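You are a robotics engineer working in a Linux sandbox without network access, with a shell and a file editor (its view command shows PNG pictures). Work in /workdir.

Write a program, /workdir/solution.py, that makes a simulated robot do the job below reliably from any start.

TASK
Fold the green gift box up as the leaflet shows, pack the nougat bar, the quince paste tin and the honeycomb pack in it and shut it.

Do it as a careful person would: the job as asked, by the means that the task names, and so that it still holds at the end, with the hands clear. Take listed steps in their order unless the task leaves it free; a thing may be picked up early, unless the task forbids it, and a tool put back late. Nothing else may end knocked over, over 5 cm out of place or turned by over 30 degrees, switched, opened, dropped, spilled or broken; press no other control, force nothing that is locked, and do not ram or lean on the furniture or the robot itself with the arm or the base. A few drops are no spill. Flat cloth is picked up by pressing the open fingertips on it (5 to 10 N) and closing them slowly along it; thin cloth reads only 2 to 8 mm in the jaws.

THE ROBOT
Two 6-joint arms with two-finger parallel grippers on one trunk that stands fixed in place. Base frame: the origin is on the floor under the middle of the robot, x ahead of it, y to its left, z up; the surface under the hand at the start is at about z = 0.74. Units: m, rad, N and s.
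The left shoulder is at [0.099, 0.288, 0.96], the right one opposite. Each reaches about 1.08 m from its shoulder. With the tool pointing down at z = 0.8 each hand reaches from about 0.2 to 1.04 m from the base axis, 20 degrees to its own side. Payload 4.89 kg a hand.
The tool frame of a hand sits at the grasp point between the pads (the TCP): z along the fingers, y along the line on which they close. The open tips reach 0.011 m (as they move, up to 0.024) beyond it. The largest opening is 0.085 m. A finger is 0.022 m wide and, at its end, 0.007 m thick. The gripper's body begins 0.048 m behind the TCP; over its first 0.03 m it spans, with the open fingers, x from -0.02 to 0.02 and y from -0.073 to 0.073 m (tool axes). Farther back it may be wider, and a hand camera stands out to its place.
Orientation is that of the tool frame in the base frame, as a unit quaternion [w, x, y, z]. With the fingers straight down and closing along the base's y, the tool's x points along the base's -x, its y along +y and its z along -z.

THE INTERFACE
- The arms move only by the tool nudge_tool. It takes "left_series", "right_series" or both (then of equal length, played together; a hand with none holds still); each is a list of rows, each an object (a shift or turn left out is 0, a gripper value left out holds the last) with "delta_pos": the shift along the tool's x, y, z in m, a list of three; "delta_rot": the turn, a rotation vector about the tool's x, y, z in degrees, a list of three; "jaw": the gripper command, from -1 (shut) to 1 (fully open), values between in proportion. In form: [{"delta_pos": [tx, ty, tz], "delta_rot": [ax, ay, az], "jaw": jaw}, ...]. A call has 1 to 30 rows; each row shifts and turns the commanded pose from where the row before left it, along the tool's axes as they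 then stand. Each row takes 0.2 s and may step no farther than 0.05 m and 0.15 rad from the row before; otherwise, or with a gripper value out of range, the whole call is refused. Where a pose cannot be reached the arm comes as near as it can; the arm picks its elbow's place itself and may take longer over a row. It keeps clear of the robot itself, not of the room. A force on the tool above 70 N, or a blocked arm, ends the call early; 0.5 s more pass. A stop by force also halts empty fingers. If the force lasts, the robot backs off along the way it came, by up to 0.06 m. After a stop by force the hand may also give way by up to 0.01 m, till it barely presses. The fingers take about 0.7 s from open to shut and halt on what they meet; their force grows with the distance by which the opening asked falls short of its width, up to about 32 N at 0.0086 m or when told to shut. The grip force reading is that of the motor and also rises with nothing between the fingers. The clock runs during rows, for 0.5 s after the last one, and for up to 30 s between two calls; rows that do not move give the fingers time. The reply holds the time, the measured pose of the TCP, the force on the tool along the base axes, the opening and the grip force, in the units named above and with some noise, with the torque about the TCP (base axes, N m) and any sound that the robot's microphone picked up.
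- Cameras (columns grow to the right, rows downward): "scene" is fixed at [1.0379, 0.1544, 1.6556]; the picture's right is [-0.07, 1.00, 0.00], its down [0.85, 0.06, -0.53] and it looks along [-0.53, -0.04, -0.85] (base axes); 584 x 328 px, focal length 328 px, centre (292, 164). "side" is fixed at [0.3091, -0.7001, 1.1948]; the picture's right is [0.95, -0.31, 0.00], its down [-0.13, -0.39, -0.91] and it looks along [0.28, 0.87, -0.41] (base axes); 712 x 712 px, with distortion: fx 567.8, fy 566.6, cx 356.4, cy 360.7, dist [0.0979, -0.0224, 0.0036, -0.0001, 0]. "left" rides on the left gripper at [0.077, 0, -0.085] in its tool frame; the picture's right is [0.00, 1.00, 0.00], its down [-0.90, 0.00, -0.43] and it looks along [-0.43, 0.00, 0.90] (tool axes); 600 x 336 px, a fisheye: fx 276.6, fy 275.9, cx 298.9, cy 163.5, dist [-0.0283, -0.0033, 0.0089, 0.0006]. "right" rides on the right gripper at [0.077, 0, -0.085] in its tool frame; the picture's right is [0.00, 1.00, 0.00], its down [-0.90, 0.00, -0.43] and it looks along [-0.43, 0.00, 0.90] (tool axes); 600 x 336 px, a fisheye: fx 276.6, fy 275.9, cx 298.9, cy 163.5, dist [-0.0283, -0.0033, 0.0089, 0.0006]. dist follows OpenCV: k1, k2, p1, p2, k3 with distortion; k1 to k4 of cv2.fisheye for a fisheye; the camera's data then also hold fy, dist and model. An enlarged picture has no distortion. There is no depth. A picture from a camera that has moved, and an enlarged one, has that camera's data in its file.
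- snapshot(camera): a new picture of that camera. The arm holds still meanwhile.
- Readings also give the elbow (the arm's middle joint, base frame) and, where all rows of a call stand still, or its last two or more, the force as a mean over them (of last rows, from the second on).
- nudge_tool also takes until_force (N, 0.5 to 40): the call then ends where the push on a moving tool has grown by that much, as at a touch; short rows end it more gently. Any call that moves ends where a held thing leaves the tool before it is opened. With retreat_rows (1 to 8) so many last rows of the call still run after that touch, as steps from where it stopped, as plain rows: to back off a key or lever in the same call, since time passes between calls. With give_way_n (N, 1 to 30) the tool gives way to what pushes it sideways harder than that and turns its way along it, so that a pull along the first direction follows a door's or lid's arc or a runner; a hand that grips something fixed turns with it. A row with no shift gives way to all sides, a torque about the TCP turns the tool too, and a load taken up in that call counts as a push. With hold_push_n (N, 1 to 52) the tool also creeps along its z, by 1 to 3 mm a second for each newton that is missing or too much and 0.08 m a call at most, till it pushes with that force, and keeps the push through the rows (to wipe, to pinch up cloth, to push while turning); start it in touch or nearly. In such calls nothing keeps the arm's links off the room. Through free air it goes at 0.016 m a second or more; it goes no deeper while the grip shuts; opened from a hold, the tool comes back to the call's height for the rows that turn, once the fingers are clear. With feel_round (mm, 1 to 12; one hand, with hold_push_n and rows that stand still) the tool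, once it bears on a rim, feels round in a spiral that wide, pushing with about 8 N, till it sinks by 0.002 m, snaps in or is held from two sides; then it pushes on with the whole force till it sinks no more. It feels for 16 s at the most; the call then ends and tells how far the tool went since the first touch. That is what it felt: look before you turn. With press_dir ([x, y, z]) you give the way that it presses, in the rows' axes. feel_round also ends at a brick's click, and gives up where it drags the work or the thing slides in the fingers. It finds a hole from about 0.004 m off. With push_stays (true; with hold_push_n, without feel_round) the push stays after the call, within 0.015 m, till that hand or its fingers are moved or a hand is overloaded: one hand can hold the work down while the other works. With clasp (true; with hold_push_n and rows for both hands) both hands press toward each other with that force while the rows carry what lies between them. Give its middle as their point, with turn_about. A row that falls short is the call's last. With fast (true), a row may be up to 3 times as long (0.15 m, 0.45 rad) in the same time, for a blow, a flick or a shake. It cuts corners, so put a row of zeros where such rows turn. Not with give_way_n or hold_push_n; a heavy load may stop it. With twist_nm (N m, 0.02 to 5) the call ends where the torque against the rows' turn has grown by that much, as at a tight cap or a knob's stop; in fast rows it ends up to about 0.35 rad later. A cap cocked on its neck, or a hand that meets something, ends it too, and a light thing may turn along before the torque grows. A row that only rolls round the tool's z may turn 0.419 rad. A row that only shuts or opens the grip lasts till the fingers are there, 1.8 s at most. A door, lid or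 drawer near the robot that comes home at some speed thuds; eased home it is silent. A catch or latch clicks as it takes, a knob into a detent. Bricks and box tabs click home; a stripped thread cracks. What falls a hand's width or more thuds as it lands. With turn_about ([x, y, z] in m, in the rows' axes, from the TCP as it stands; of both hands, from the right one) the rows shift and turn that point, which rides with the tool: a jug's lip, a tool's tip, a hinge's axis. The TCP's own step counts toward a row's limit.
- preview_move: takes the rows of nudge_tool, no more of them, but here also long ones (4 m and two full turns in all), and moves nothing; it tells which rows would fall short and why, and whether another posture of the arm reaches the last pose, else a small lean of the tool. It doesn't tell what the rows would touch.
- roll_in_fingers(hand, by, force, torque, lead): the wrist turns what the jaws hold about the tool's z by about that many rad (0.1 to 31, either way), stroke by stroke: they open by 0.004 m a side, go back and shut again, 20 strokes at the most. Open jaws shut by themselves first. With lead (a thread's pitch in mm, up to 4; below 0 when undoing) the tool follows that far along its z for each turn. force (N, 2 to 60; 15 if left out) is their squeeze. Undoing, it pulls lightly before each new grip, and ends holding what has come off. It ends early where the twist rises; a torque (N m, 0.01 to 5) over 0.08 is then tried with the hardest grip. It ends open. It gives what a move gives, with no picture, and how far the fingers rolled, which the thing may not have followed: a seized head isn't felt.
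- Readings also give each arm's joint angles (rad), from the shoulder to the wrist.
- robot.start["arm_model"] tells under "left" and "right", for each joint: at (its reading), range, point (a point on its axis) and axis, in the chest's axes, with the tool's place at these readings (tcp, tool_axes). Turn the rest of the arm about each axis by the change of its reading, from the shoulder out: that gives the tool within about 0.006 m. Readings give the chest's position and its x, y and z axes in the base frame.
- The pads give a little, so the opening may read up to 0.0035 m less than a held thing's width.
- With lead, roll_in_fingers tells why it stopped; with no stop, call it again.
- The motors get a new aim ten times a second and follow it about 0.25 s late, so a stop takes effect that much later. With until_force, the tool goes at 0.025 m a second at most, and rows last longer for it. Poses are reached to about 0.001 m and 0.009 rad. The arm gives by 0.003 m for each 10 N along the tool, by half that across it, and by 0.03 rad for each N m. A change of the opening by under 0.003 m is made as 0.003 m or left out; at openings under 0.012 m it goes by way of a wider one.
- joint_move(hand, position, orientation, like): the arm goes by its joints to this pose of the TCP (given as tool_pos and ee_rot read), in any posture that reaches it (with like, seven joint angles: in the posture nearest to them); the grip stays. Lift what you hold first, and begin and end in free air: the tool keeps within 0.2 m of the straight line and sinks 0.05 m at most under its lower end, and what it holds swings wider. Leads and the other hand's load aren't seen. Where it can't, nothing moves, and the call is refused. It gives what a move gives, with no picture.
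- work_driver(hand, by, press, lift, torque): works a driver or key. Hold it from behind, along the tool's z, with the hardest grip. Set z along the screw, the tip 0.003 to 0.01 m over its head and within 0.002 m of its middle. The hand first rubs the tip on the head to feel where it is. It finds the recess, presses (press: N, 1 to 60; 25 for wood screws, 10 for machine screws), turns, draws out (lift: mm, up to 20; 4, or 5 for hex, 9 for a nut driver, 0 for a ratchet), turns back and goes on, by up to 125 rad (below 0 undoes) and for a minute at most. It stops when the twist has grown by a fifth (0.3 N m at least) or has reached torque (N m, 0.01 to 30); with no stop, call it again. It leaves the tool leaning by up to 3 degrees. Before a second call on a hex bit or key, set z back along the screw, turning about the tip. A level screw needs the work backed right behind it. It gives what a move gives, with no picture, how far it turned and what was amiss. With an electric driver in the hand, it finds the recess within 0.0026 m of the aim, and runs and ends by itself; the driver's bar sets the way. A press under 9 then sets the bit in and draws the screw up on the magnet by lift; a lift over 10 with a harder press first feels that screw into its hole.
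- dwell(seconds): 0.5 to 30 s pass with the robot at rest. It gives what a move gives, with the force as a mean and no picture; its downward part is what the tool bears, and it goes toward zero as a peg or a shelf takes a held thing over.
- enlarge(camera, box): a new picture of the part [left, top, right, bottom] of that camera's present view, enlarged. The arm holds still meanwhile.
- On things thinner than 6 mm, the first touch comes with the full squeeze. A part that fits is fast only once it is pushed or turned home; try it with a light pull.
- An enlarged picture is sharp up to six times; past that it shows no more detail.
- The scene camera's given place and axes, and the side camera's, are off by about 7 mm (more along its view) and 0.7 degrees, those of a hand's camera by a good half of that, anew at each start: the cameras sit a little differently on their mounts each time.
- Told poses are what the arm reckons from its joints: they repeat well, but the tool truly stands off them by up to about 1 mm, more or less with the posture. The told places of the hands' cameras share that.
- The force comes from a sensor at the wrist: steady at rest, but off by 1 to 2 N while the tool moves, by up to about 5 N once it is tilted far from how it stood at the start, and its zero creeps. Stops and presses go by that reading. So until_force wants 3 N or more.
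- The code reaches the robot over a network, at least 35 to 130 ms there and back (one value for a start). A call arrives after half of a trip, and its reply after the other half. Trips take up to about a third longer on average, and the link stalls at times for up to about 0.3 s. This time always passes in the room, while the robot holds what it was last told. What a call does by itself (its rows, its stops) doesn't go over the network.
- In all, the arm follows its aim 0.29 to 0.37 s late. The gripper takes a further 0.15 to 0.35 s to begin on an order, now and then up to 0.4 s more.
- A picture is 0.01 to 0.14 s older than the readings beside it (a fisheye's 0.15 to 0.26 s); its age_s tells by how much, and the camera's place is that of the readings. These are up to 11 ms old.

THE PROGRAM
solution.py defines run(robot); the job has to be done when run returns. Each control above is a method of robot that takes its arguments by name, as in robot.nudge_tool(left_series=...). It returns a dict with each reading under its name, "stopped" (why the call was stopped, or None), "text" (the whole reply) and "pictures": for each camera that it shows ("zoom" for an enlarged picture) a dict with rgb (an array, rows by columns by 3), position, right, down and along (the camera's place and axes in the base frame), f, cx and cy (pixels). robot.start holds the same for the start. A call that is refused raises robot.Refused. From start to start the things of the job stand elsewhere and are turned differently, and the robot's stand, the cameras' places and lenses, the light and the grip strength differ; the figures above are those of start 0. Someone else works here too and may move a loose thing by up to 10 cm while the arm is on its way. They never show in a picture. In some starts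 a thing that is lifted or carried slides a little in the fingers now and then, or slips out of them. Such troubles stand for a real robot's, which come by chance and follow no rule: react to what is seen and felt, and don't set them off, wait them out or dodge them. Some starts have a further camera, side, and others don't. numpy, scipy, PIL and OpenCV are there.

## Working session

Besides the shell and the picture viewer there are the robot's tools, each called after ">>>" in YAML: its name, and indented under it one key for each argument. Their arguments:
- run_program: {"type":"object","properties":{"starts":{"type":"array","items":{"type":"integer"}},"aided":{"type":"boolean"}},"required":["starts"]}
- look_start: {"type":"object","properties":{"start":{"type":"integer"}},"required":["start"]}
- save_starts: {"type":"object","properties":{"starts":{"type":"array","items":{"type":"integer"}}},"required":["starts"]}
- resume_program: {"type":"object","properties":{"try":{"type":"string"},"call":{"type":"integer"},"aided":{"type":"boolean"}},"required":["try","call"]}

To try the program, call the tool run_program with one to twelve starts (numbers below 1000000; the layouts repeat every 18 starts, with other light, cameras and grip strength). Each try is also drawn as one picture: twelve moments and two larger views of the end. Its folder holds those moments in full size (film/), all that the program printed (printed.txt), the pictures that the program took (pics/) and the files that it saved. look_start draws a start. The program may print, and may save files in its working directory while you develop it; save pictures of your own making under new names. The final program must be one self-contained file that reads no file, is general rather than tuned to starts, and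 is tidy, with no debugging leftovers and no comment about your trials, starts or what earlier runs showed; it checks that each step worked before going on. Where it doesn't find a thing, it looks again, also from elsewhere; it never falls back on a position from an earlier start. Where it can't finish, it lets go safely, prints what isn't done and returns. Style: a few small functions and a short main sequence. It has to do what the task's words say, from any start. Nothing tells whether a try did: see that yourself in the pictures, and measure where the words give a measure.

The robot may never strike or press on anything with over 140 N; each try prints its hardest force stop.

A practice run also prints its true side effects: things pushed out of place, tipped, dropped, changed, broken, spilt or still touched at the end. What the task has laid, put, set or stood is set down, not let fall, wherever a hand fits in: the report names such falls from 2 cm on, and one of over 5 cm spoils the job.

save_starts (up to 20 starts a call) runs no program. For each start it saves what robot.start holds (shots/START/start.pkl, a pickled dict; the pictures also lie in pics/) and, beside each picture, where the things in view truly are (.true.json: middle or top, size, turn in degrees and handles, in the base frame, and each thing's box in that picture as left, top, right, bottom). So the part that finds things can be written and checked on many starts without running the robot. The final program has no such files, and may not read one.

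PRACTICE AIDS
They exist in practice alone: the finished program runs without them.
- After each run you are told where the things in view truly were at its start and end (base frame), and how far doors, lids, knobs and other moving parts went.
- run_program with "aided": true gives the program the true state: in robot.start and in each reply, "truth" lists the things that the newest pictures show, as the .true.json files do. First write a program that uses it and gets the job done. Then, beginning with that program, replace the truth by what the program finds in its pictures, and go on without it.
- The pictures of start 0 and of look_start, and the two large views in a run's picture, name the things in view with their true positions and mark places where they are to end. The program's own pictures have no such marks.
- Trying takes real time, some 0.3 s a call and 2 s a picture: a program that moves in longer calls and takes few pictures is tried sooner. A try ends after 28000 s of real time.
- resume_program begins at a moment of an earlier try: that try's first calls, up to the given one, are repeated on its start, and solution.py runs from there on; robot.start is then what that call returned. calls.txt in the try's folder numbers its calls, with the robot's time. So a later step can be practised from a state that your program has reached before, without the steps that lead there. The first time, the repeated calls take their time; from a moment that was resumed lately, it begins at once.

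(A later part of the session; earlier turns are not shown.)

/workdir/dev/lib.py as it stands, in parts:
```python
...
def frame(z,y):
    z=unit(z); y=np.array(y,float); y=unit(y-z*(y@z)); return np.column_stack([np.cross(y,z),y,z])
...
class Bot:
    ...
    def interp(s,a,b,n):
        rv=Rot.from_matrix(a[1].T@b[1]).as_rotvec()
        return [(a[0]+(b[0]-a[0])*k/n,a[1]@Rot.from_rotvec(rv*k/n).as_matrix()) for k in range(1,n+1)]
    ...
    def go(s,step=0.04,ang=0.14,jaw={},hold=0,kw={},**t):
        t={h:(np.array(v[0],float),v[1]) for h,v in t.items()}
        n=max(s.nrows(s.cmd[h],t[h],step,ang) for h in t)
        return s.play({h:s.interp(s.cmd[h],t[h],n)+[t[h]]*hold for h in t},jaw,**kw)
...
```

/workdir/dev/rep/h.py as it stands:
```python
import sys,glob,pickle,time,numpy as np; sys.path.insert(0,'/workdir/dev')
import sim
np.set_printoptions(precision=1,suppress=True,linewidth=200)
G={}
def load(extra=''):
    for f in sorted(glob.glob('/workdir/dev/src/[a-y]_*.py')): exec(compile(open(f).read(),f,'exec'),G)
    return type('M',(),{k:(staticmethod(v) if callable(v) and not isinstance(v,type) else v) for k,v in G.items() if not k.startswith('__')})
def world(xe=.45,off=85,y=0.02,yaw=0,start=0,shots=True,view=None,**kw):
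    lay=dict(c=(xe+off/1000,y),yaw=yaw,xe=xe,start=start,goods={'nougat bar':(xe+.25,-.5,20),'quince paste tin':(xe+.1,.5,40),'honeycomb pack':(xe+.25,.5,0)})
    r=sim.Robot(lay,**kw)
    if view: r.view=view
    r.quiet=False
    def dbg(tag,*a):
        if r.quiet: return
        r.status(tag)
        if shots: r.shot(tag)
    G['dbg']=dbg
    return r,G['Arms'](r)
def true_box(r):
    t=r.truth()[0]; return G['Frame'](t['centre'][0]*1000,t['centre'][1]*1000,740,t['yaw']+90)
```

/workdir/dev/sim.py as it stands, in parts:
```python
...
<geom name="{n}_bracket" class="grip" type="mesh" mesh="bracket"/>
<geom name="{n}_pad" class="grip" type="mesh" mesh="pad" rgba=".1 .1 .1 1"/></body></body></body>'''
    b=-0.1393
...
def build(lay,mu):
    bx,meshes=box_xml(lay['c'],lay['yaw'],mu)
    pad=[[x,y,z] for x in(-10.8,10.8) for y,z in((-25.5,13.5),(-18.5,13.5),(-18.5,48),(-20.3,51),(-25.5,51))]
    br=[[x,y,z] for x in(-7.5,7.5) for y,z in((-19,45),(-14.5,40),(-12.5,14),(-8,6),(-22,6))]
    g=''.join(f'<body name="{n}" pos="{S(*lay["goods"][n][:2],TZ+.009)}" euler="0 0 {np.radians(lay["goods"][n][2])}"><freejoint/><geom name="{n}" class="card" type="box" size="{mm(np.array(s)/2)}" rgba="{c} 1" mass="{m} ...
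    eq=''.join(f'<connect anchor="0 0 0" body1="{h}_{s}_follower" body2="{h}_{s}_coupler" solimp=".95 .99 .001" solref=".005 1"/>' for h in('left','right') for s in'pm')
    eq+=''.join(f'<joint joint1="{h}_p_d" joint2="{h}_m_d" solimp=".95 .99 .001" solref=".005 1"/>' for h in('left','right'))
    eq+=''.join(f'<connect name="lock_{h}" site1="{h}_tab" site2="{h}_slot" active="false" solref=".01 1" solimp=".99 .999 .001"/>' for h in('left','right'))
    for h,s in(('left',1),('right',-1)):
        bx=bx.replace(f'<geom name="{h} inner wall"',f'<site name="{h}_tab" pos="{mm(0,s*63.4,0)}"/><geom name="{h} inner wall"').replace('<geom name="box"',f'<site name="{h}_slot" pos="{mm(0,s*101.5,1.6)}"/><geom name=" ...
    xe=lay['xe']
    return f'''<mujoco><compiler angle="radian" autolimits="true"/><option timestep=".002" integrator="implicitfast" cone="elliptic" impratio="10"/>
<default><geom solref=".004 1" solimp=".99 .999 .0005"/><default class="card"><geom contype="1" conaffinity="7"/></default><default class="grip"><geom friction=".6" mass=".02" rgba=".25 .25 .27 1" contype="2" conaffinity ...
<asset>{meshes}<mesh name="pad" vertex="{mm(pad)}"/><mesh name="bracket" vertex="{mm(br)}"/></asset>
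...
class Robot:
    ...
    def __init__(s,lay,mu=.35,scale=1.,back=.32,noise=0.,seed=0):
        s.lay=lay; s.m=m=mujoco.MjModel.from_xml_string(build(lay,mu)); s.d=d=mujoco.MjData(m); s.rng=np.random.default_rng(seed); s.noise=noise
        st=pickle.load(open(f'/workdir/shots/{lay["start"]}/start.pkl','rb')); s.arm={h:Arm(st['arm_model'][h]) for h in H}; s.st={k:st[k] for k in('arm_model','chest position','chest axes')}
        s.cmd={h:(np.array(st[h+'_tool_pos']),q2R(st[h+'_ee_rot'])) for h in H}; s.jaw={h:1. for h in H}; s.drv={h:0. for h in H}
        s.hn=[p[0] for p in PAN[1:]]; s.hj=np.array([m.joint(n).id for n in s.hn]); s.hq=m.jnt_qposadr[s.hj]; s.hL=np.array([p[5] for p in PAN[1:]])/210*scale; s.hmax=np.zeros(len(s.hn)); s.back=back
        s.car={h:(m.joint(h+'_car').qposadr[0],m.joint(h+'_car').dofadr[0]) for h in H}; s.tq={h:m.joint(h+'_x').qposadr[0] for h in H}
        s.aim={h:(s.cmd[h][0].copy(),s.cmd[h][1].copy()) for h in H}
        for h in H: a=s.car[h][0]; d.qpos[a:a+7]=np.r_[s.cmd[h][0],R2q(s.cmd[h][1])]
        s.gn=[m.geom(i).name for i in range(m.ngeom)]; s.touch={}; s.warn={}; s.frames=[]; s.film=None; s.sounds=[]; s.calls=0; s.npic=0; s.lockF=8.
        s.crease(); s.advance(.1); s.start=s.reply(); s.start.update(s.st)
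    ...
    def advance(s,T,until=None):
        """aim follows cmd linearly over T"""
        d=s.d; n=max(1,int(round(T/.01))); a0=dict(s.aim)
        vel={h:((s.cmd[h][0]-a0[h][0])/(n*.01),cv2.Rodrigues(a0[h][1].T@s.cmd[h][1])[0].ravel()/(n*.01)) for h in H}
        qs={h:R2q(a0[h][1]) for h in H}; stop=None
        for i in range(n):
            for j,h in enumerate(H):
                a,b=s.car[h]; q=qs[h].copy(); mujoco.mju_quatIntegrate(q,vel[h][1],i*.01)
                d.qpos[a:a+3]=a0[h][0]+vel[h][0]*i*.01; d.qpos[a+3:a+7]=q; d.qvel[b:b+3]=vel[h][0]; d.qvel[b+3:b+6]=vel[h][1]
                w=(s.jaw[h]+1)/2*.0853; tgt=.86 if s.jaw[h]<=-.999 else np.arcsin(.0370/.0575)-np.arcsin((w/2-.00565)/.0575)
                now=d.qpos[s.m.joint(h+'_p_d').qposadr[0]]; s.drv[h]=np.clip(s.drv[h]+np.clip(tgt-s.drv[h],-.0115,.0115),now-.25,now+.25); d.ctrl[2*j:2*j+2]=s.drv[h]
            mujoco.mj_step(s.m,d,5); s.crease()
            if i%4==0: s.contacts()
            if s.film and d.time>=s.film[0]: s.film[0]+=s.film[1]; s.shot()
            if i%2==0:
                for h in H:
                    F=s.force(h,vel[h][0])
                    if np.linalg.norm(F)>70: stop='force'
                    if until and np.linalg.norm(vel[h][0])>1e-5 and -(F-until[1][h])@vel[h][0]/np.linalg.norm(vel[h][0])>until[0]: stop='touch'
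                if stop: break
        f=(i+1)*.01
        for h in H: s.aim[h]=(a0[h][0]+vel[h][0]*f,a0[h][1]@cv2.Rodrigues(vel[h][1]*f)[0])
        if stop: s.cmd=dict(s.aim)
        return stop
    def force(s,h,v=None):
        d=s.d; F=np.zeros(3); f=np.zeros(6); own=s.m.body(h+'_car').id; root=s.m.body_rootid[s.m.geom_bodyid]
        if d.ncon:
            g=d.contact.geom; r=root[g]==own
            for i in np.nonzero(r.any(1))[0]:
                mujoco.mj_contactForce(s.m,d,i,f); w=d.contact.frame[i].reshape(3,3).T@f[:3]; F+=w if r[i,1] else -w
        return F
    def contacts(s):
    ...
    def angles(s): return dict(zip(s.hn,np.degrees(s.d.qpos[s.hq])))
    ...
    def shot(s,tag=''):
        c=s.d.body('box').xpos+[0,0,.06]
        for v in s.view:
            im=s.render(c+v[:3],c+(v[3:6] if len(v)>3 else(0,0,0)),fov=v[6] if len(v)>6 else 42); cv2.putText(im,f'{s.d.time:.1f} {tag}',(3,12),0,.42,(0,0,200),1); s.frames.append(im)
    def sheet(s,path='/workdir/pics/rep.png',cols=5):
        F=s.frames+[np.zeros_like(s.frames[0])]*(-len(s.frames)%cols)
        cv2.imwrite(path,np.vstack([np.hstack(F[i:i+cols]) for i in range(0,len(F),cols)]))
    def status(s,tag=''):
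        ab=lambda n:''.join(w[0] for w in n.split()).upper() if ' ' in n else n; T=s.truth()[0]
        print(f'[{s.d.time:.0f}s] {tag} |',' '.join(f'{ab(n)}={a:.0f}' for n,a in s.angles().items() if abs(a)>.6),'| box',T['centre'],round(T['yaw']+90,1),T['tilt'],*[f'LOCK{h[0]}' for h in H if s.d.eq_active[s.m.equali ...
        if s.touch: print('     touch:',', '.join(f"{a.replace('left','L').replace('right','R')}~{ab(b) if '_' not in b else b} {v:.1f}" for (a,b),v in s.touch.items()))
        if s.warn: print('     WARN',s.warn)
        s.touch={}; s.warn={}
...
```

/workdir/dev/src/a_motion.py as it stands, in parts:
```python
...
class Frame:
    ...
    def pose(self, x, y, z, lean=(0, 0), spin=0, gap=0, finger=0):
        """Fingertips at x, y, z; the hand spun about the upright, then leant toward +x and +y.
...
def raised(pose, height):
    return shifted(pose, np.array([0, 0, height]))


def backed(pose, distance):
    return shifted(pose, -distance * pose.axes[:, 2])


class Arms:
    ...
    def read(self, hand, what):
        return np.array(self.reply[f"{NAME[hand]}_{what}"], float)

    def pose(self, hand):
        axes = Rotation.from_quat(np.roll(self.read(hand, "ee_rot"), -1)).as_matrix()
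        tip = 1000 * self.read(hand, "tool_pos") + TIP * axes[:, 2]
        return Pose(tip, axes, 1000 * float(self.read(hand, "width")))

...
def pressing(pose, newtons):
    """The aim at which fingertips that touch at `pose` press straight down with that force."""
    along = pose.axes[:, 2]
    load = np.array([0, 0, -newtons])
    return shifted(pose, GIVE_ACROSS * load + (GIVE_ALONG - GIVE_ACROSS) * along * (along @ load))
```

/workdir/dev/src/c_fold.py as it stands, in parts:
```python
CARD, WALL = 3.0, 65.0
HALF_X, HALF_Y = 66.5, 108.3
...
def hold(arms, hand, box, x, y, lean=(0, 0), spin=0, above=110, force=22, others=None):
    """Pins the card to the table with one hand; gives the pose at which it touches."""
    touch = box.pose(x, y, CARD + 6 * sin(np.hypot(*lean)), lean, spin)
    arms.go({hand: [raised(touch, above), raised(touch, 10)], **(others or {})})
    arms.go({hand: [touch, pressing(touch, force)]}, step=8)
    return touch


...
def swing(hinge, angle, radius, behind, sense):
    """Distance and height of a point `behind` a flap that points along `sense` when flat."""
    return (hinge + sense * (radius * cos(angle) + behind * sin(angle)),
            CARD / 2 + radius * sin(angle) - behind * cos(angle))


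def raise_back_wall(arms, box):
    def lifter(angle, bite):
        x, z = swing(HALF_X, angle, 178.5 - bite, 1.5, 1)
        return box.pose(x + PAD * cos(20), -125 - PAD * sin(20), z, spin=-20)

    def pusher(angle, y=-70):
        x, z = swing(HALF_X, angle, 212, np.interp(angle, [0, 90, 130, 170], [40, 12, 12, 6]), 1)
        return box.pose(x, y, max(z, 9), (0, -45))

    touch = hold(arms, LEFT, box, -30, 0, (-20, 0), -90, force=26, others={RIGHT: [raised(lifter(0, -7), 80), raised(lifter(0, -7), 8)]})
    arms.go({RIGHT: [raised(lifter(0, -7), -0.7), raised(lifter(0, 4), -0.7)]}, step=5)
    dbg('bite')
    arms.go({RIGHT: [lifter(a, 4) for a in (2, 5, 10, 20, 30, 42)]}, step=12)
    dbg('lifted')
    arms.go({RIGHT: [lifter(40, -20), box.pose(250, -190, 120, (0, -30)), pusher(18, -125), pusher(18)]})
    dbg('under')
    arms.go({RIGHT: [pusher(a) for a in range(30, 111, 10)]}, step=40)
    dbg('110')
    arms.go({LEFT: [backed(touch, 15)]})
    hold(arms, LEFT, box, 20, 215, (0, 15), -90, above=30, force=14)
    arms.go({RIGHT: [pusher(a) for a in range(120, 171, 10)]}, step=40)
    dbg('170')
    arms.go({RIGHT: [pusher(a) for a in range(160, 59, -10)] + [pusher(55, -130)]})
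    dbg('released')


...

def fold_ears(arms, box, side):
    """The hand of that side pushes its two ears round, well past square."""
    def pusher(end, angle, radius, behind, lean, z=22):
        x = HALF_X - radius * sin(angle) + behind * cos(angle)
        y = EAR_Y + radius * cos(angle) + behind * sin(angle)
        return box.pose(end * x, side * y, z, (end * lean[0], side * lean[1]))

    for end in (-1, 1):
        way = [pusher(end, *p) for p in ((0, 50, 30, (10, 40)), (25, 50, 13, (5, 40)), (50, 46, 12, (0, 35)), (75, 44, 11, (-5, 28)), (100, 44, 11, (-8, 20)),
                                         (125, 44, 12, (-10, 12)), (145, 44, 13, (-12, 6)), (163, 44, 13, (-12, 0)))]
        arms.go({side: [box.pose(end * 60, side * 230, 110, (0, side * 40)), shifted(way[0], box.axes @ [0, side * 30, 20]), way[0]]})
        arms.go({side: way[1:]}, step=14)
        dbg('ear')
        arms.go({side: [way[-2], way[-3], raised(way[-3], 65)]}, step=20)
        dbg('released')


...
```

View /workdir/pics/rep.png

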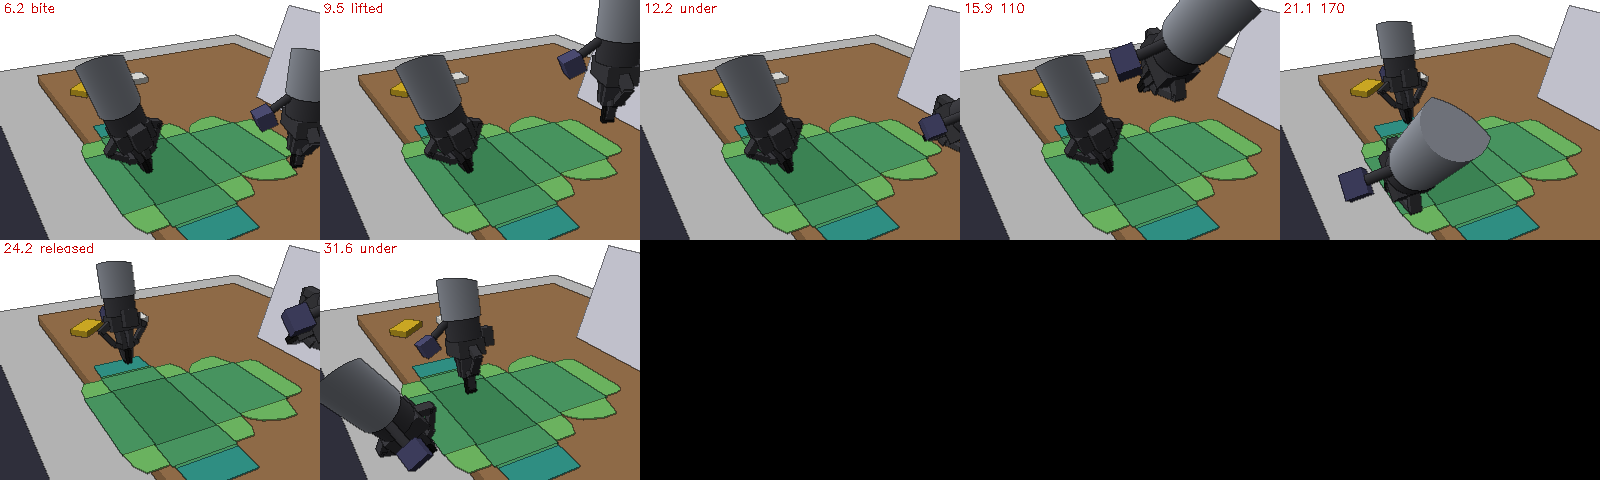

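```bash
cd /workdir && python3 - <<'EOF'
s=open('dev/sim.py').read()
s=s.replace('<geom name="{n}_pad" class="grip" type="mesh" mesh="pad" rgba=".1 .1 .1 1"/>','<geom name="{n}_pad" class="grip" type="box" size=".0108 .0035 .01875" pos="0 -.022 .03227" rgba=".1 .1 .1 1"/>')
s=s.replace('timestep=".002"','timestep=".001"').replace('mujoco.mj_step(s.m,d,5)','mujoco.mj_step(s.m,d,10)').replace('<geom solref=".004 1" solimp=".99 .999 .0005"/>','<geom solref=".004 1" solimp=".97 .997 .0005"/>')
s=s.replace("if i%4==0: s.contacts()","if i%4==0: s.contacts()\n            if s.trace: s.trace()").replace("s.film=None;","s.film=None; s.trace=None;")
open('dev/sim.py','w').write(s)
EOF
cat > dev/rep/t2.py <<'EOF'
from h import *
import mujoco
M=load(); r,arms=world(xe=.35,off=95,view=[(-.35,-.65,.42,.0,0,.05,42)]); B=lambda:true_box(r)
n=[0]
def tr():
    n[0]+=1
    if 4.6<r.d.time<7.6 and n[0]%10==0:
        f=np.zeros(6); out=[]
        for i,(a,b) in enumerate(r.d.contact.geom):
            if 'right_' in r.gn[a]+r.gn[b] and not ('_' in r.gn[a] and '_' in r.gn[b]):
                mujoco.mj_contactForce(r.m,r.d,i,f); out.append(f"{(r.gn[a]+r.gn[b]).replace('right','')[-14:]} n{r.d.contact.frame[i][:3].round(1)} z{r.d.contact.pos[i][2]*1000-740:.1f} N{f[0]:.1f}")
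        print(f'{r.d.time:.1f}',r.force('left'),r.force('right'),f"{r.angles()['back wall']:.1f}",out[:2])
r.trace=tr
try: M.raise_back_wall(arms,B())
finally: r.sheet(cols=5)
EOF
cd dev/rep && time python3 t2.py
```

```text
4.7 [-27.7   0.    9.9] [ -8.9 -24.4   0.5] 0.1 []
4.8 [-28.2   0.   11.3] [ -8.9 -24.4   0.5] 0.1 []
4.9 [-28.7  -0.   12.5] [ -8.9 -24.4   0.5] 0.1 []
5.0 [-28.9   0.   13.3] [ -8.9 -24.4   0.4] 0.1 []
5.1 [-29.1  -0.   13.7] [ -8.5 -23.3   5. ] 0.1 ['table_p_pad n[0. 0. 1.] z-0.0 N1.2', 'table_p_pad n[0. 0. 1.] z-0.0 N1.2']
5.2 [-29.4   0.   14.5] [ -8.9 -24.5   0.7] 0.1 []
5.3 [-29.4   0.   14.4] [ -8.9 -24.5   0.9] 0.1 []
5.4 [-29.5   0.   14.8] [ -8.9 -24.4   1. ] 0.1 []
5.5 [-29.2  -0.3  14.3] [ -1.5 -25.3  -2.4] 0.1 ['p_pad lid wing n[-0.9  0.3  0. ] z0.1 N0.7', 'p_pad lid wing n[-0.9  0.3  0. ] z3.0 N0.9']
5.6 [-30.6   0.4  16.7] [  3.8 -26.4  -3. ] 0.1 ['table_m_pad n[0. 0. 1.] z-0.0 N8.3', 'p_pad lid wing n[-0.9  0.3 -0. ] z3.0 N4.9']
5.7 [-36.5   1.9  27.2] [  4.6 -29.5   3.2] 0.1 ['p_pad lid wing n[-0.9  0.3 -0. ] z3.0 N7.6', 'm_pad lid wing n[-0.9  0.3 -0. ] z3.0 N6.9']
5.8 [-34.    1.3  22.1] [  4.7 -29.2   2.3] 0.1 ['table_m_pad n[0. 0. 1.] z-0.0 N3.3', 'p_pad lid wing n[-0.9  0.3 -0. ] z3.0 N6.6']
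5.9 [-33.7   1.3  21.3] [  3.9 -29.3   1.9] 0.1 ['table_m_pad n[0. 0. 1.] z-0.0 N2.5', 'p_pad lid wing n[-0.9  0.3 -0. ] z3.0 N6.6']
6.0 [-33.3   1.3  20.3] [  3.7 -29.3   1.5] 0.1 ['table_m_pad n[0. 0. 1.] z-0.0 N2.4', 'p_pad lid wing n[-0.9  0.3 -0. ] z3.0 N6.6']
6.1 [-32.9   1.3  19.3] [  3.8 -28.8   2.1] 0.1 ['table_m_pad n[0. 0. 1.] z-0.0 N2.5', 'p_pad lid wing n[-0.9  0.3 -0. ] z3.0 N6.4']
6.2 [-32.7   1.3  18.8] [  3.6 -28.5   2.6] 0.1 ['table_m_pad n[0. 0. 1.] z-0.0 N2.3', 'p_pad lid wing n[-0.9  0.3 -0. ] z3.0 N6.4']
[6s] bite |  | box [0.4441, 0.0202, 0.7415] -0.3 0.0
     touch: L_pad~box 27.3, R_pad~table 9.8, R_pad~RLW 13.0
6.3 [-33.    1.4  19.4] [  3.2 -28.6   1.8] 0.7 ['p_pad lid wing n[-0.9  0.3 -0. ] z2.2 N6.9', 'm_pad lid wing n[-0.9  0.3 -0. ] z2.4 N5.9']
6.4 [-32.8   1.4  18.8] [  2.3 -28.6   2.1] 1.6 ['p_pad lid wing n[-0.9  0.3 -0. ] z5.6 N6.7', 'm_pad lid wing n[-0.9  0.3 -0. ] z5.7 N5.3']
6.5 [-32.6   1.4  18.2] [  2.4 -29.2   2.1] 2.5 ['p_pad lid wing n[-0.9  0.3 -0.1] z10.2 N7.1', 'm_pad lid wing n[-0.9  0.3 -0.1] z10.4 N5.2']
6.6 [-32.4   1.4  17.6] [  1.7 -29.1   2.2] 3.3 ['p_pad lid wing n[-0.9  0.3 -0. ] z14.9 N6.9', 'm_pad lid wing n[-0.9  0.3 -0.1] z15.0 N4.6']
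6.7 [-32.2   1.3  17.3] [  2.6 -28.6   1.3] 3.9 ['p_pad lid wing n[-0.9  0.3 -0. ] z18.8 N7.5', 'm_pad lid wing n[-0.9  0.3 -0.1] z18.9 N4.7']
6.8 [-32.2   1.3  17.3] [  2.5 -28.4   1.4] 4.6 ['p_pad lid wing n[-0.9  0.3 -0. ] z22.7 N7.6', 'm_pad lid wing n[-0.9  0.3 -0.1] z22.7 N4.3']
6.9 [-32.1   1.3  16.9] [  1.9 -28.5   1.5] 5.3 ['p_pad lid wing n[-0.9  0.3 -0. ] z26.4 N7.7', 'm_pad lid wing n[-0.9  0.3 -0.2] z26.5 N3.8']
7.0 [-32.    1.3  16.7] [  1.  -28.5   1.9] 6.1 ['p_pad lid wing n[-0.9  0.3 -0. ] z30.2 N7.6', 'm_pad lid wing n[-0.9  0.3 -0.2] z30.3 N2.9']
7.1 [-32.    1.3  16.8] [  2.7 -28.6   0.8] 6.8 ['p_pad lid wing n[-0.9  0.3 -0. ] z35.3 N8.9', 'm_pad lid wing n[-0.9  0.3 -0.2] z35.3 N3.3']
7.2 [-31.9   1.3  16.9] [  3.2 -26.7   0.5] 7.6 ['p_pad lid wing n[-0.9  0.3 -0. ] z40.3 N9.2', 'm_pad lid wing n[-0.9  0.3 -0.3] z40.4 N3.0']
7.3 [-31.9   1.3  16.6] [  2.  -28.9   1.1] 8.6 ['p_pad lid wing n[-0.9  0.3 -0. ] z45.3 N9.5', 'm_pad lid wing n[-0.9  0.3 -0.3] z45.3 N2.2']
7.4 [-31.8   1.3  16.4] [  1.1 -28.6   1.7] 9.7 ['p_pad lid wing n[-0.9  0.3 -0.1] z50.2 N9.4', 'm_pad lid wing n[-0.9  0.3 -0.3] z50.3 N1.4']
7.5 [-31.7   1.3  16.3] [ -0.3 -28.9   2.5] 10.9 ['p_pad lid wing n[-0.9  0.3 -0.1] z55.0 N9.6']
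[10s] lifted | BW=32 lid=14 RLW=3 | box [0.4435, 0.0205, 0.7415] -0.4 0.0
     touch: L_pad~box 26.4, R_pad~RLW 12.9
[12s] under | BW=2 lid=-1 RLW=1 | box [0.4436, 0.0205, 0.7415] -0.4 0.0
     touch: L_pad~box 26.6
[16s] 110 | BW=4 | box [0.4437, 0.0204, 0.7415] -0.4 0.0
     touch: L_pad~box 26.7
[21s] 170 | BW=3 | box [0.4435, 0.021, 0.7416] -0.3 0.1
     touch: L_pad~LIW 26.5
[24s] released | BW=2 | box [0.4434, 0.0207, 0.7416] -0.1 0.1
     touch: L_pad~LIW 17.7
real	0m3.977s
user	0m4.125s
sys	0m0.052s
```

```bash
cd /workdir && python3 - <<'EOF'
s=open('dev/sim.py').read()
s=s.replace("np.nonzero(r.any(1))[0]","np.nonzero(r[:,0]!=r[:,1])[0]")
s=s.replace("        if stop: s.cmd=dict(s.aim)\n","        if stop: s.cmd=dict(s.aim); s.contacts()\n")
open('dev/sim.py','w').write(s)
s=open('dev/src/c_fold.py').read()
a=s.index('def raise_back_wall'); b=s.index("def fold_ears")
s=s[:a]+'''def start_back_crease(arms, box):
    """With the back wall pinned, lifts all that lies before it by the overhanging front edge."""
    def pusher(angle, radius=188, behind=20):
        x, z = swing(HALF_X, angle, radius, behind, -1)
        return box.pose(x, -40, z, (-40, -10), 90)

    touch = hold(arms, LEFT, box, 92, 30, (10, 15), others={RIGHT: [pusher(0, 225, -100), pusher(0, 222)]})
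    arms.go({RIGHT: [pusher(0, 192, 24)]}, step=20)
    dbg('under')
    arms.go({RIGHT: [pusher(a, 186, b) for a, b in ((8, 22), (20, 18), (35, 13), (50, 10), (65, 8))]}, step=30)
    dbg('lifted')
    arms.go({RIGHT: [pusher(a, 186, b) for a, b in ((50, 10), (35, 13), (22, 18))]}, step=40)
    dbg('lowered')
    arms.go({LEFT: [raised(touch, 12), box.pose(40, 30, 50, (-10, 10), -20), box.pose(-16, 30, 60, (-20, 10), -45)]})
    dbg('moved')
    touch = box.pose(-25, 30, CARD + 3, (-20, 10), -45)
    arms.go({LEFT: [raised(touch, 25), raised(touch, 8)], RIGHT: [pusher(8, 190, 22), pusher(0, 194, 30)]}, step=25)
    arms.go({LEFT: [touch, pressing(touch, 20)]}, step=8)
    dbg('held')
    arms.go({RIGHT: [pusher(0, 222), pusher(0, 225, -60), box.pose(-60, -230, 120, (-10, -30), 45)]})


def raise_back_wall(arms, box):
    def pusher(angle, y=-70):
        x, z = swing(HALF_X, angle, 212, np.interp(angle, [0, 90, 130, 170], [40, 12, 12, 6]), 1)
        return box.pose(x, y, max(z, 12), (0, -45))

    arms.go({RIGHT: [box.pose(200, -240, 100, (0, -45)), pusher(12, -150), pusher(12)]})
    dbg('under')
    arms.go({RIGHT: [pusher(a) for a in range(20, 111, 10)]}, step=40)
    dbg('110')
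    arms.go({LEFT: [backed(arms.aim[LEFT], 25)]})
    hold(arms, LEFT, box, 20, 215, (0, 15), -45, above=30, force=14)
    arms.go({RIGHT: [pusher(a) for a in range(120, 171, 10)]}, step=40)
    dbg('170')
    arms.go({RIGHT: [pusher(a) for a in range(160, 59, -10)] + [pusher(55, -130)]})
    dbg('released')


def raise_front_wall(arms, box):
    def pusher(angle, radius, behind, lean):
        x, z = swing(-HALF_X, angle, radius, behind, -1)
        return box.pose(x, -55, z, (lean, -10), 90)

    arms.go({LEFT: [raised(arms.aim[LEFT], 90)], RIGHT: [box.pose(100, -260, 180, (0, -20), 30)]})
    touch = hold(arms, LEFT, box, 10, 60, (0, 15), above=90, force=26, others={RIGHT: [box.pose(-100, -200, 100, (-30, -10), 90), pusher(0, 90, -30, -40)]})
    arms.go({RIGHT: [pusher(0, 88, 20, -40), pusher(0, 60, 24, -40)]}, step=30)
    dbg('under')
    arms.go({RIGHT: [pusher(*p) for p in ((15, 59, 21, -40), (30, 57, 17, -40), (45, 54, 13, -40), (60, 52, 9, -38), (75, 52, 8, -36), (90, 52, 8, -34), (110, 52, 8, -28), (130, 52, 7, -20), (150, 52, 6, -12), (170, 52, 3, -6))]}, step=14)
    dbg('170')
    arms.go({RIGHT: [pusher(*p) for p in ((150, 52, 6, -12), (130, 52, 7, -20), (110, 52, 8, -28), (90, 52, 8, -34), (70, 56, 12, -36), (70, 95, 15, -30))]}, step=20)
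    dbg('released')


'''+s[b:]
open('dev/src/c_fold.py','w').write(s)
EOF
cat > dev/rep/t1.py <<'EOF'
from h import *
M=load(); r,arms=world(xe=.35,off=92,view=[(-.35,-.65,.42,.0,0,.05,42)]); B=lambda:true_box(r)
try:
    M.start_back_crease(arms,B()); M.raise_back_wall(arms,B()); M.raise_front_wall(arms,B())
    M.fold_ears(arms,B(),-1)
finally: r.status('end'); r.shot('end'); r.sheet(cols=5)
EOF
cd dev/rep && time python3 t1.py 2>&1 | cut -c1-250
```

```text
[6s] under |  | box [0.4432, 0.0198, 0.7418] 0.3 0.3
     touch: L_pad~BW 27.8, R_bracket~FW 9.7
     WARN {'low right w1': [0.099, -0.131, 0.862], 'low right w2': [0.099, -0.131, 0.862], 'low right fore': [0.203, -0.204, 0.862]}
[8s] lifted | FW=4 BW=63 | box [0.4807, 0.0197, 0.8013] 0.6 63.2
     touch: R_bracket~FW 11.3, L_pad~BW 29.2
[10s] lowered | FW=2 BW=23 | box [0.4489, 0.0193, 0.7679] 0.5 23.0
     touch: R_bracket~FW 1.7, L_pad~BW 28.5
[12s] moved | FW=1 BW=22 | box [0.4495, 0.0193, 0.7668] 0.6 22.0
     touch: L_pad~BW 2.9, R_bracket~FW 0.3
[14s] held | BW=20 | box [0.444, 0.0192, 0.7415] 0.6 0.0
     touch: L_pad~box 25.8
     WARN {'low right fore': [0.202, -0.203, 0.856], 'low right w1': [0.097, -0.131, 0.856], 'low right w2': [0.097, -0.131, 0.856]}
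[20s] under | BW=18 lid=-1 | box [0.445, 0.021, 0.7415] 2.4 0.0
     touch: L_pad~box 25.4, R_knuckle~TF 2.7
     WARN {'low right w1': [0.073, -0.135, 0.868]}
[24s] 110 | BW=106 lid=8 TF=1 | box [0.4451, 0.021, 0.7415] 2.5 0.0
     touch: L_pad~box 24.8, R_bracket~TF 2.2, R_pad~TF 1.4
[29s] end | BW=31 lid=2 TF=40 LOW=-3 RBE=-43 RLW=17 | box [0.2486, 0.1755, 0.738] -68.6 2.4
     touch: R_pad~TF 21.3, R_link~TF 57.2, L_pad~BW 1.0, L_pad~LOW 5.0, L_pad~LIW 21.7, R_bracket~TF 34.9, R_knuckle~TF 13.1
Traceback (most recent call last):
  File "/workdir/dev/rep/t1.py", line 4, in <module>
    M.start_back_crease(arms,B()); M.raise_back_wall(arms,B()); M.raise_front_wall(arms,B())
                                   ~~~~~~~~~~~~~~~~~^^^^^^^^^^
  File "/workdir/dev/src/c_fold.py", line 62, in raise_back_wall
    arms.go({RIGHT: [pusher(a) for a in range(120, 171, 10)]}, step=40)
    ~~~~~~~^^^^^^^^^^^^^^^^^^^^^^^^^^^^^^^^^^^^^^^^^^^^^^^^^^^^^^^^^^^^
  File "/workdir/dev/src/a_motion.py", line 129, in go
    raise Trouble(f"a move was stopped: {self.reply['stopped']}")
Trouble: a move was stopped: force
real	0m4.521s
user	0m4.467s
sys	0m0.127s
```

View /workdir/pics/rep.png

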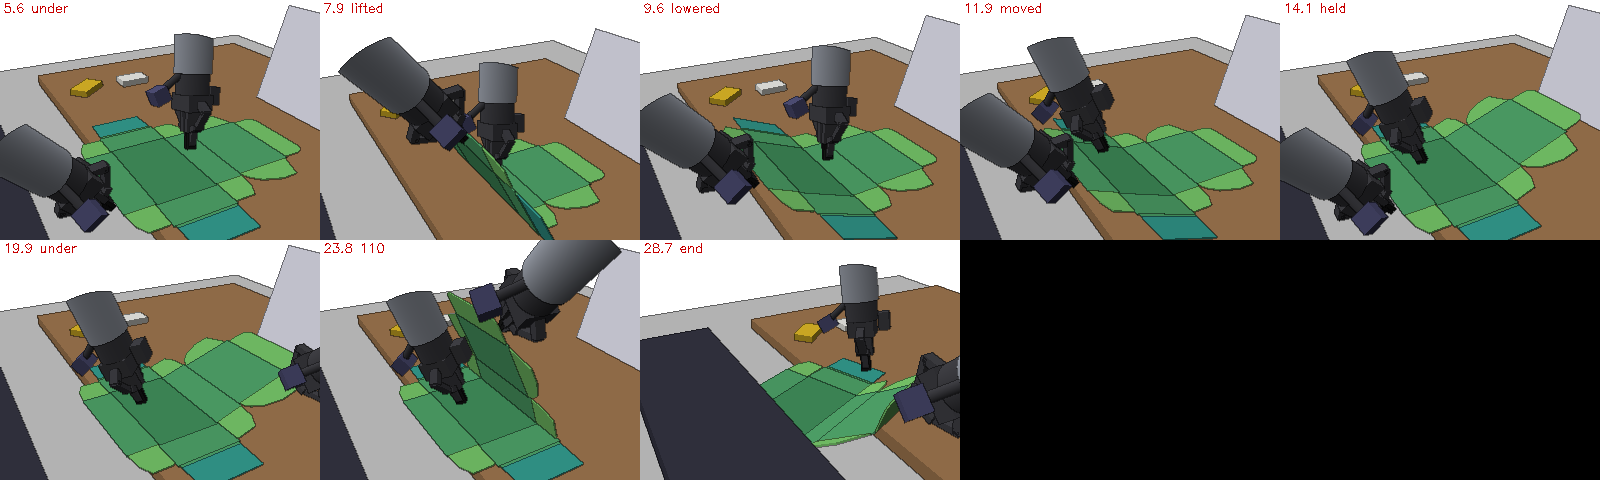

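```bash
cd /workdir && python3 - <<'EOF'
s=open('dev/src/c_fold.py').read()
a=s.index('def start_back_crease'); b=s.index("def fold_ears")
s=s[:a]+'''def behind_flap(box, hinge, length, angle, lean, y, out=0.0):
    """The right hand's fingers, leaning toward the robot, behind the edge of a flap that points that way."""
    edge = np.array(swing(hinge, angle, length + out, CARD / 2, -1))
    slope = max(angle, 90 - lean)
    x, z = edge - 14 * np.array([-cos(slope), sin(slope)]) - np.interp(angle, [40, 70], [10, 7]) * np.array([cos(lean), sin(lean)])
    return box.pose(x, y, z, (-lean, 0), 90)


def start_back_crease(arms, box):
    """With the back wall pinned, lifts all that lies before it by the overhanging front edge."""
    def pusher(angle, out=0):
        return behind_flap(box, HALF_X, 2 * HALF_X + WALL, angle, 36, -45, out)

    touch = hold(arms, LEFT, box, 92, 30, (12, 15), others={RIGHT: [raised(pusher(0, 25), 110), pusher(-3, 25)]})
    arms.go({RIGHT: [pusher(-3)]}, step=20)
    dbg('under')
    arms.go({RIGHT: [pusher(a) for a in (0, 8, 20, 32, 44, 56, 68)]}, step=30)
    dbg('lifted')
    arms.go({RIGHT: [pusher(a) for a in (56, 44, 32, 22)]})
    dbg('lowered')
    arms.go({LEFT: [raised(touch, 15), box.pose(45, 30, 50, (-5, 10), -20), box.pose(-14, 30, 62, (-20, 10), -45)]})
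    touch = box.pose(-25, 30, CARD + 3, (-20, 10), -45)
    arms.go({LEFT: [raised(touch, 25), raised(touch, 8)], RIGHT: [pusher(6, 2), pusher(-3, 6)]}, step=25)
    arms.go({LEFT: [touch, pressing(touch, 20)]}, step=8)
    dbg('held')
    arms.go({RIGHT: [pusher(-3, 25), raised(pusher(0, 25), 60), box.pose(-60, -230, 120, (-10, -30), 45)]})


def raise_back_wall(arms, box):
    def pusher(angle, y=-73):
        x, z = swing(HALF_X, angle, 212, np.interp(angle, [0, 90, 130, 170], [36, 12, 12, 6]), 1)
        return box.pose(x, y, max(z, 12), (0, -np.interp(angle, [30, 90], [52, 42])))

    arms.go({RIGHT: [box.pose(200, -240, 100, (0, -45)), pusher(12, -150), pusher(12)]})
    dbg('under')
    arms.go({RIGHT: [pusher(a) for a in range(20, 101, 10)]}, step=40)
    dbg('100')
    arms.go({RIGHT: [pusher(a) for a in range(90, 39, -10)]})
    arms.go({LEFT: [backed(arms.aim[LEFT], 25)]})
    hold(arms, LEFT, box, 20, 215, (0, 15), -45, above=30, force=14)
    dbg('flap')
    arms.go({RIGHT: [pusher(a) for a in range(50, 171, 10)]}, step=40)
    dbg('170')
    arms.go({RIGHT: [pusher(a) for a in range(160, 59, -10)] + [pusher(55, -130)]})
    dbg('released')


def raise_front_wall(arms, box):
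    def pusher(angle, out=0):
        return behind_flap(box, -HALF_X, WALL, angle, np.interp(angle, [80, 170], [36, 6]), -55, out)

    arms.go({LEFT: [raised(arms.aim[LEFT], 90)], RIGHT: [box.pose(100, -260, 180, (0, -20), 30)]})
    touch = hold(arms, LEFT, box, 10, 60, (0, 15), above=90, force=26, others={RIGHT: [box.pose(-110, -200, 100, (-30, -10), 90), raised(pusher(0, 25), 50)]})
    arms.go({RIGHT: [pusher(-8, 25), pusher(-8)]}, step=30)
    dbg('under')
    arms.go({RIGHT: [pusher(a) for a in range(0, 171, 10)]}, step=14)
    dbg('170')
    arms.go({RIGHT: [pusher(a) for a in range(150, 69, -20)] + [pusher(65, 45)]}, step=25)
    dbg('released')


'''+s[b:]
open('dev/src/c_fold.py','w').write(s)
EOF
cd dev/rep && time python3 t1.py 2>&1 | cut -c1-250
```

```text
[6s] under |  | box [0.4421, 0.0201, 0.7415] 0.0 0.0
     touch: L_pad~BW 28.5
[9s] lifted | FW=4 BW=66 | box [0.483, 0.0199, 0.8031] 0.1 66.9
     touch: L_pad~BW 28.5, R_bracket~FW 3.5
[10s] lowered | FW=2 BW=24 | box [0.4483, 0.02, 0.7696] 0.0 24.7
     touch: R_bracket~FW 0.9, L_pad~BW 28.4
[14s] held | BW=21 | box [0.4414, 0.02, 0.7415] 0.0 0.0
     touch: L_pad~BW 0.6, L_pad~box 25.8
[20s] under | BW=19 lid=-1 | box [0.4415, 0.0202, 0.7415] 0.3 0.0
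     touch: L_pad~box 26.1
[23s] 100 | BW=95 lid=8 TF=1 | box [0.4415, 0.0202, 0.7415] 0.3 0.0
     touch: L_pad~box 24.8, R_bracket~TF 2.2, R_pad~TF 1.6
[28s] flap | BW=40 lid=2 | box [0.4398, 0.0218, 0.7415] 0.7 0.0
     touch: L_pad~box 24.8, R_pad~TF 0.9, R_bracket~TF 1.3, L_pad~LIW 18.6
[31s] 170 | BW=124 lid=63 TF=1 LBE=-2 RBE=-2 | box [0.434, 0.0221, 0.7415] -0.6 0.0
     touch: R_bracket~TF 0.7, L_pad~LIW 19.8, R_pad~TF 2.7
[34s] released | BW=58 lid=31 LBE=-1 RBE=-1 | box [0.4336, 0.0222, 0.7416] -0.7 0.1
     touch: R_pad~TF 1.2, L_pad~LIW 19.0
[41s] under | BW=54 lid=27 | box [0.4336, 0.0221, 0.7415] -0.7 0.0
     touch: L_pad~box 27.2, R_body~stand 23.1
[45s] 170 | FW=157 BW=52 lid=25 LFE=-90 RFE=-90 | box [0.4364, 0.0221, 0.7414] 0.6 0.0
     touch: L_pad~box 27.1, R_bracket~FW 5.1, R_pad~FW 36.5
[47s] released | FW=81 BW=50 lid=25 LFE=-2 RFE=-2 | box [0.4361, 0.022, 0.7415] 0.6 0.0
     touch: L_pad~box 27.5, R_pad~FW 17.4
[55s] ear | FW=70 BW=47 lid=23 LFE=-1 RFE=156 | box [0.436, 0.0221, 0.7415] 0.6 0.0
     touch: L_pad~box 27.0, R_pad~RFE 2.1
[56s] released | FW=62 BW=46 lid=22 RFE=81 | box [0.4359, 0.0222, 0.7415] 0.6 0.0
     touch: L_pad~box 26.5, R_pad~RFE 1.4
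[62s] ear | FW=60 BW=22 lid=21 RFE=79 RBE=-1 | box [0.4341, 0.0267, 0.7415] 0.6 0.0
     touch: L_pad~box 33.4, R_pad~RBE 31.5
[63s] released | FW=59 BW=22 lid=20 RFE=78 | box [0.4342, 0.0267, 0.7415] 0.6 0.0
     touch: L_pad~box 27.1
[63s] end | FW=59 BW=22 lid=20 RFE=78 | box [0.4342, 0.0267, 0.7415] 0.6 0.0
real	0m8.312s
user	0m8.442s
sys	0m0.060s
```

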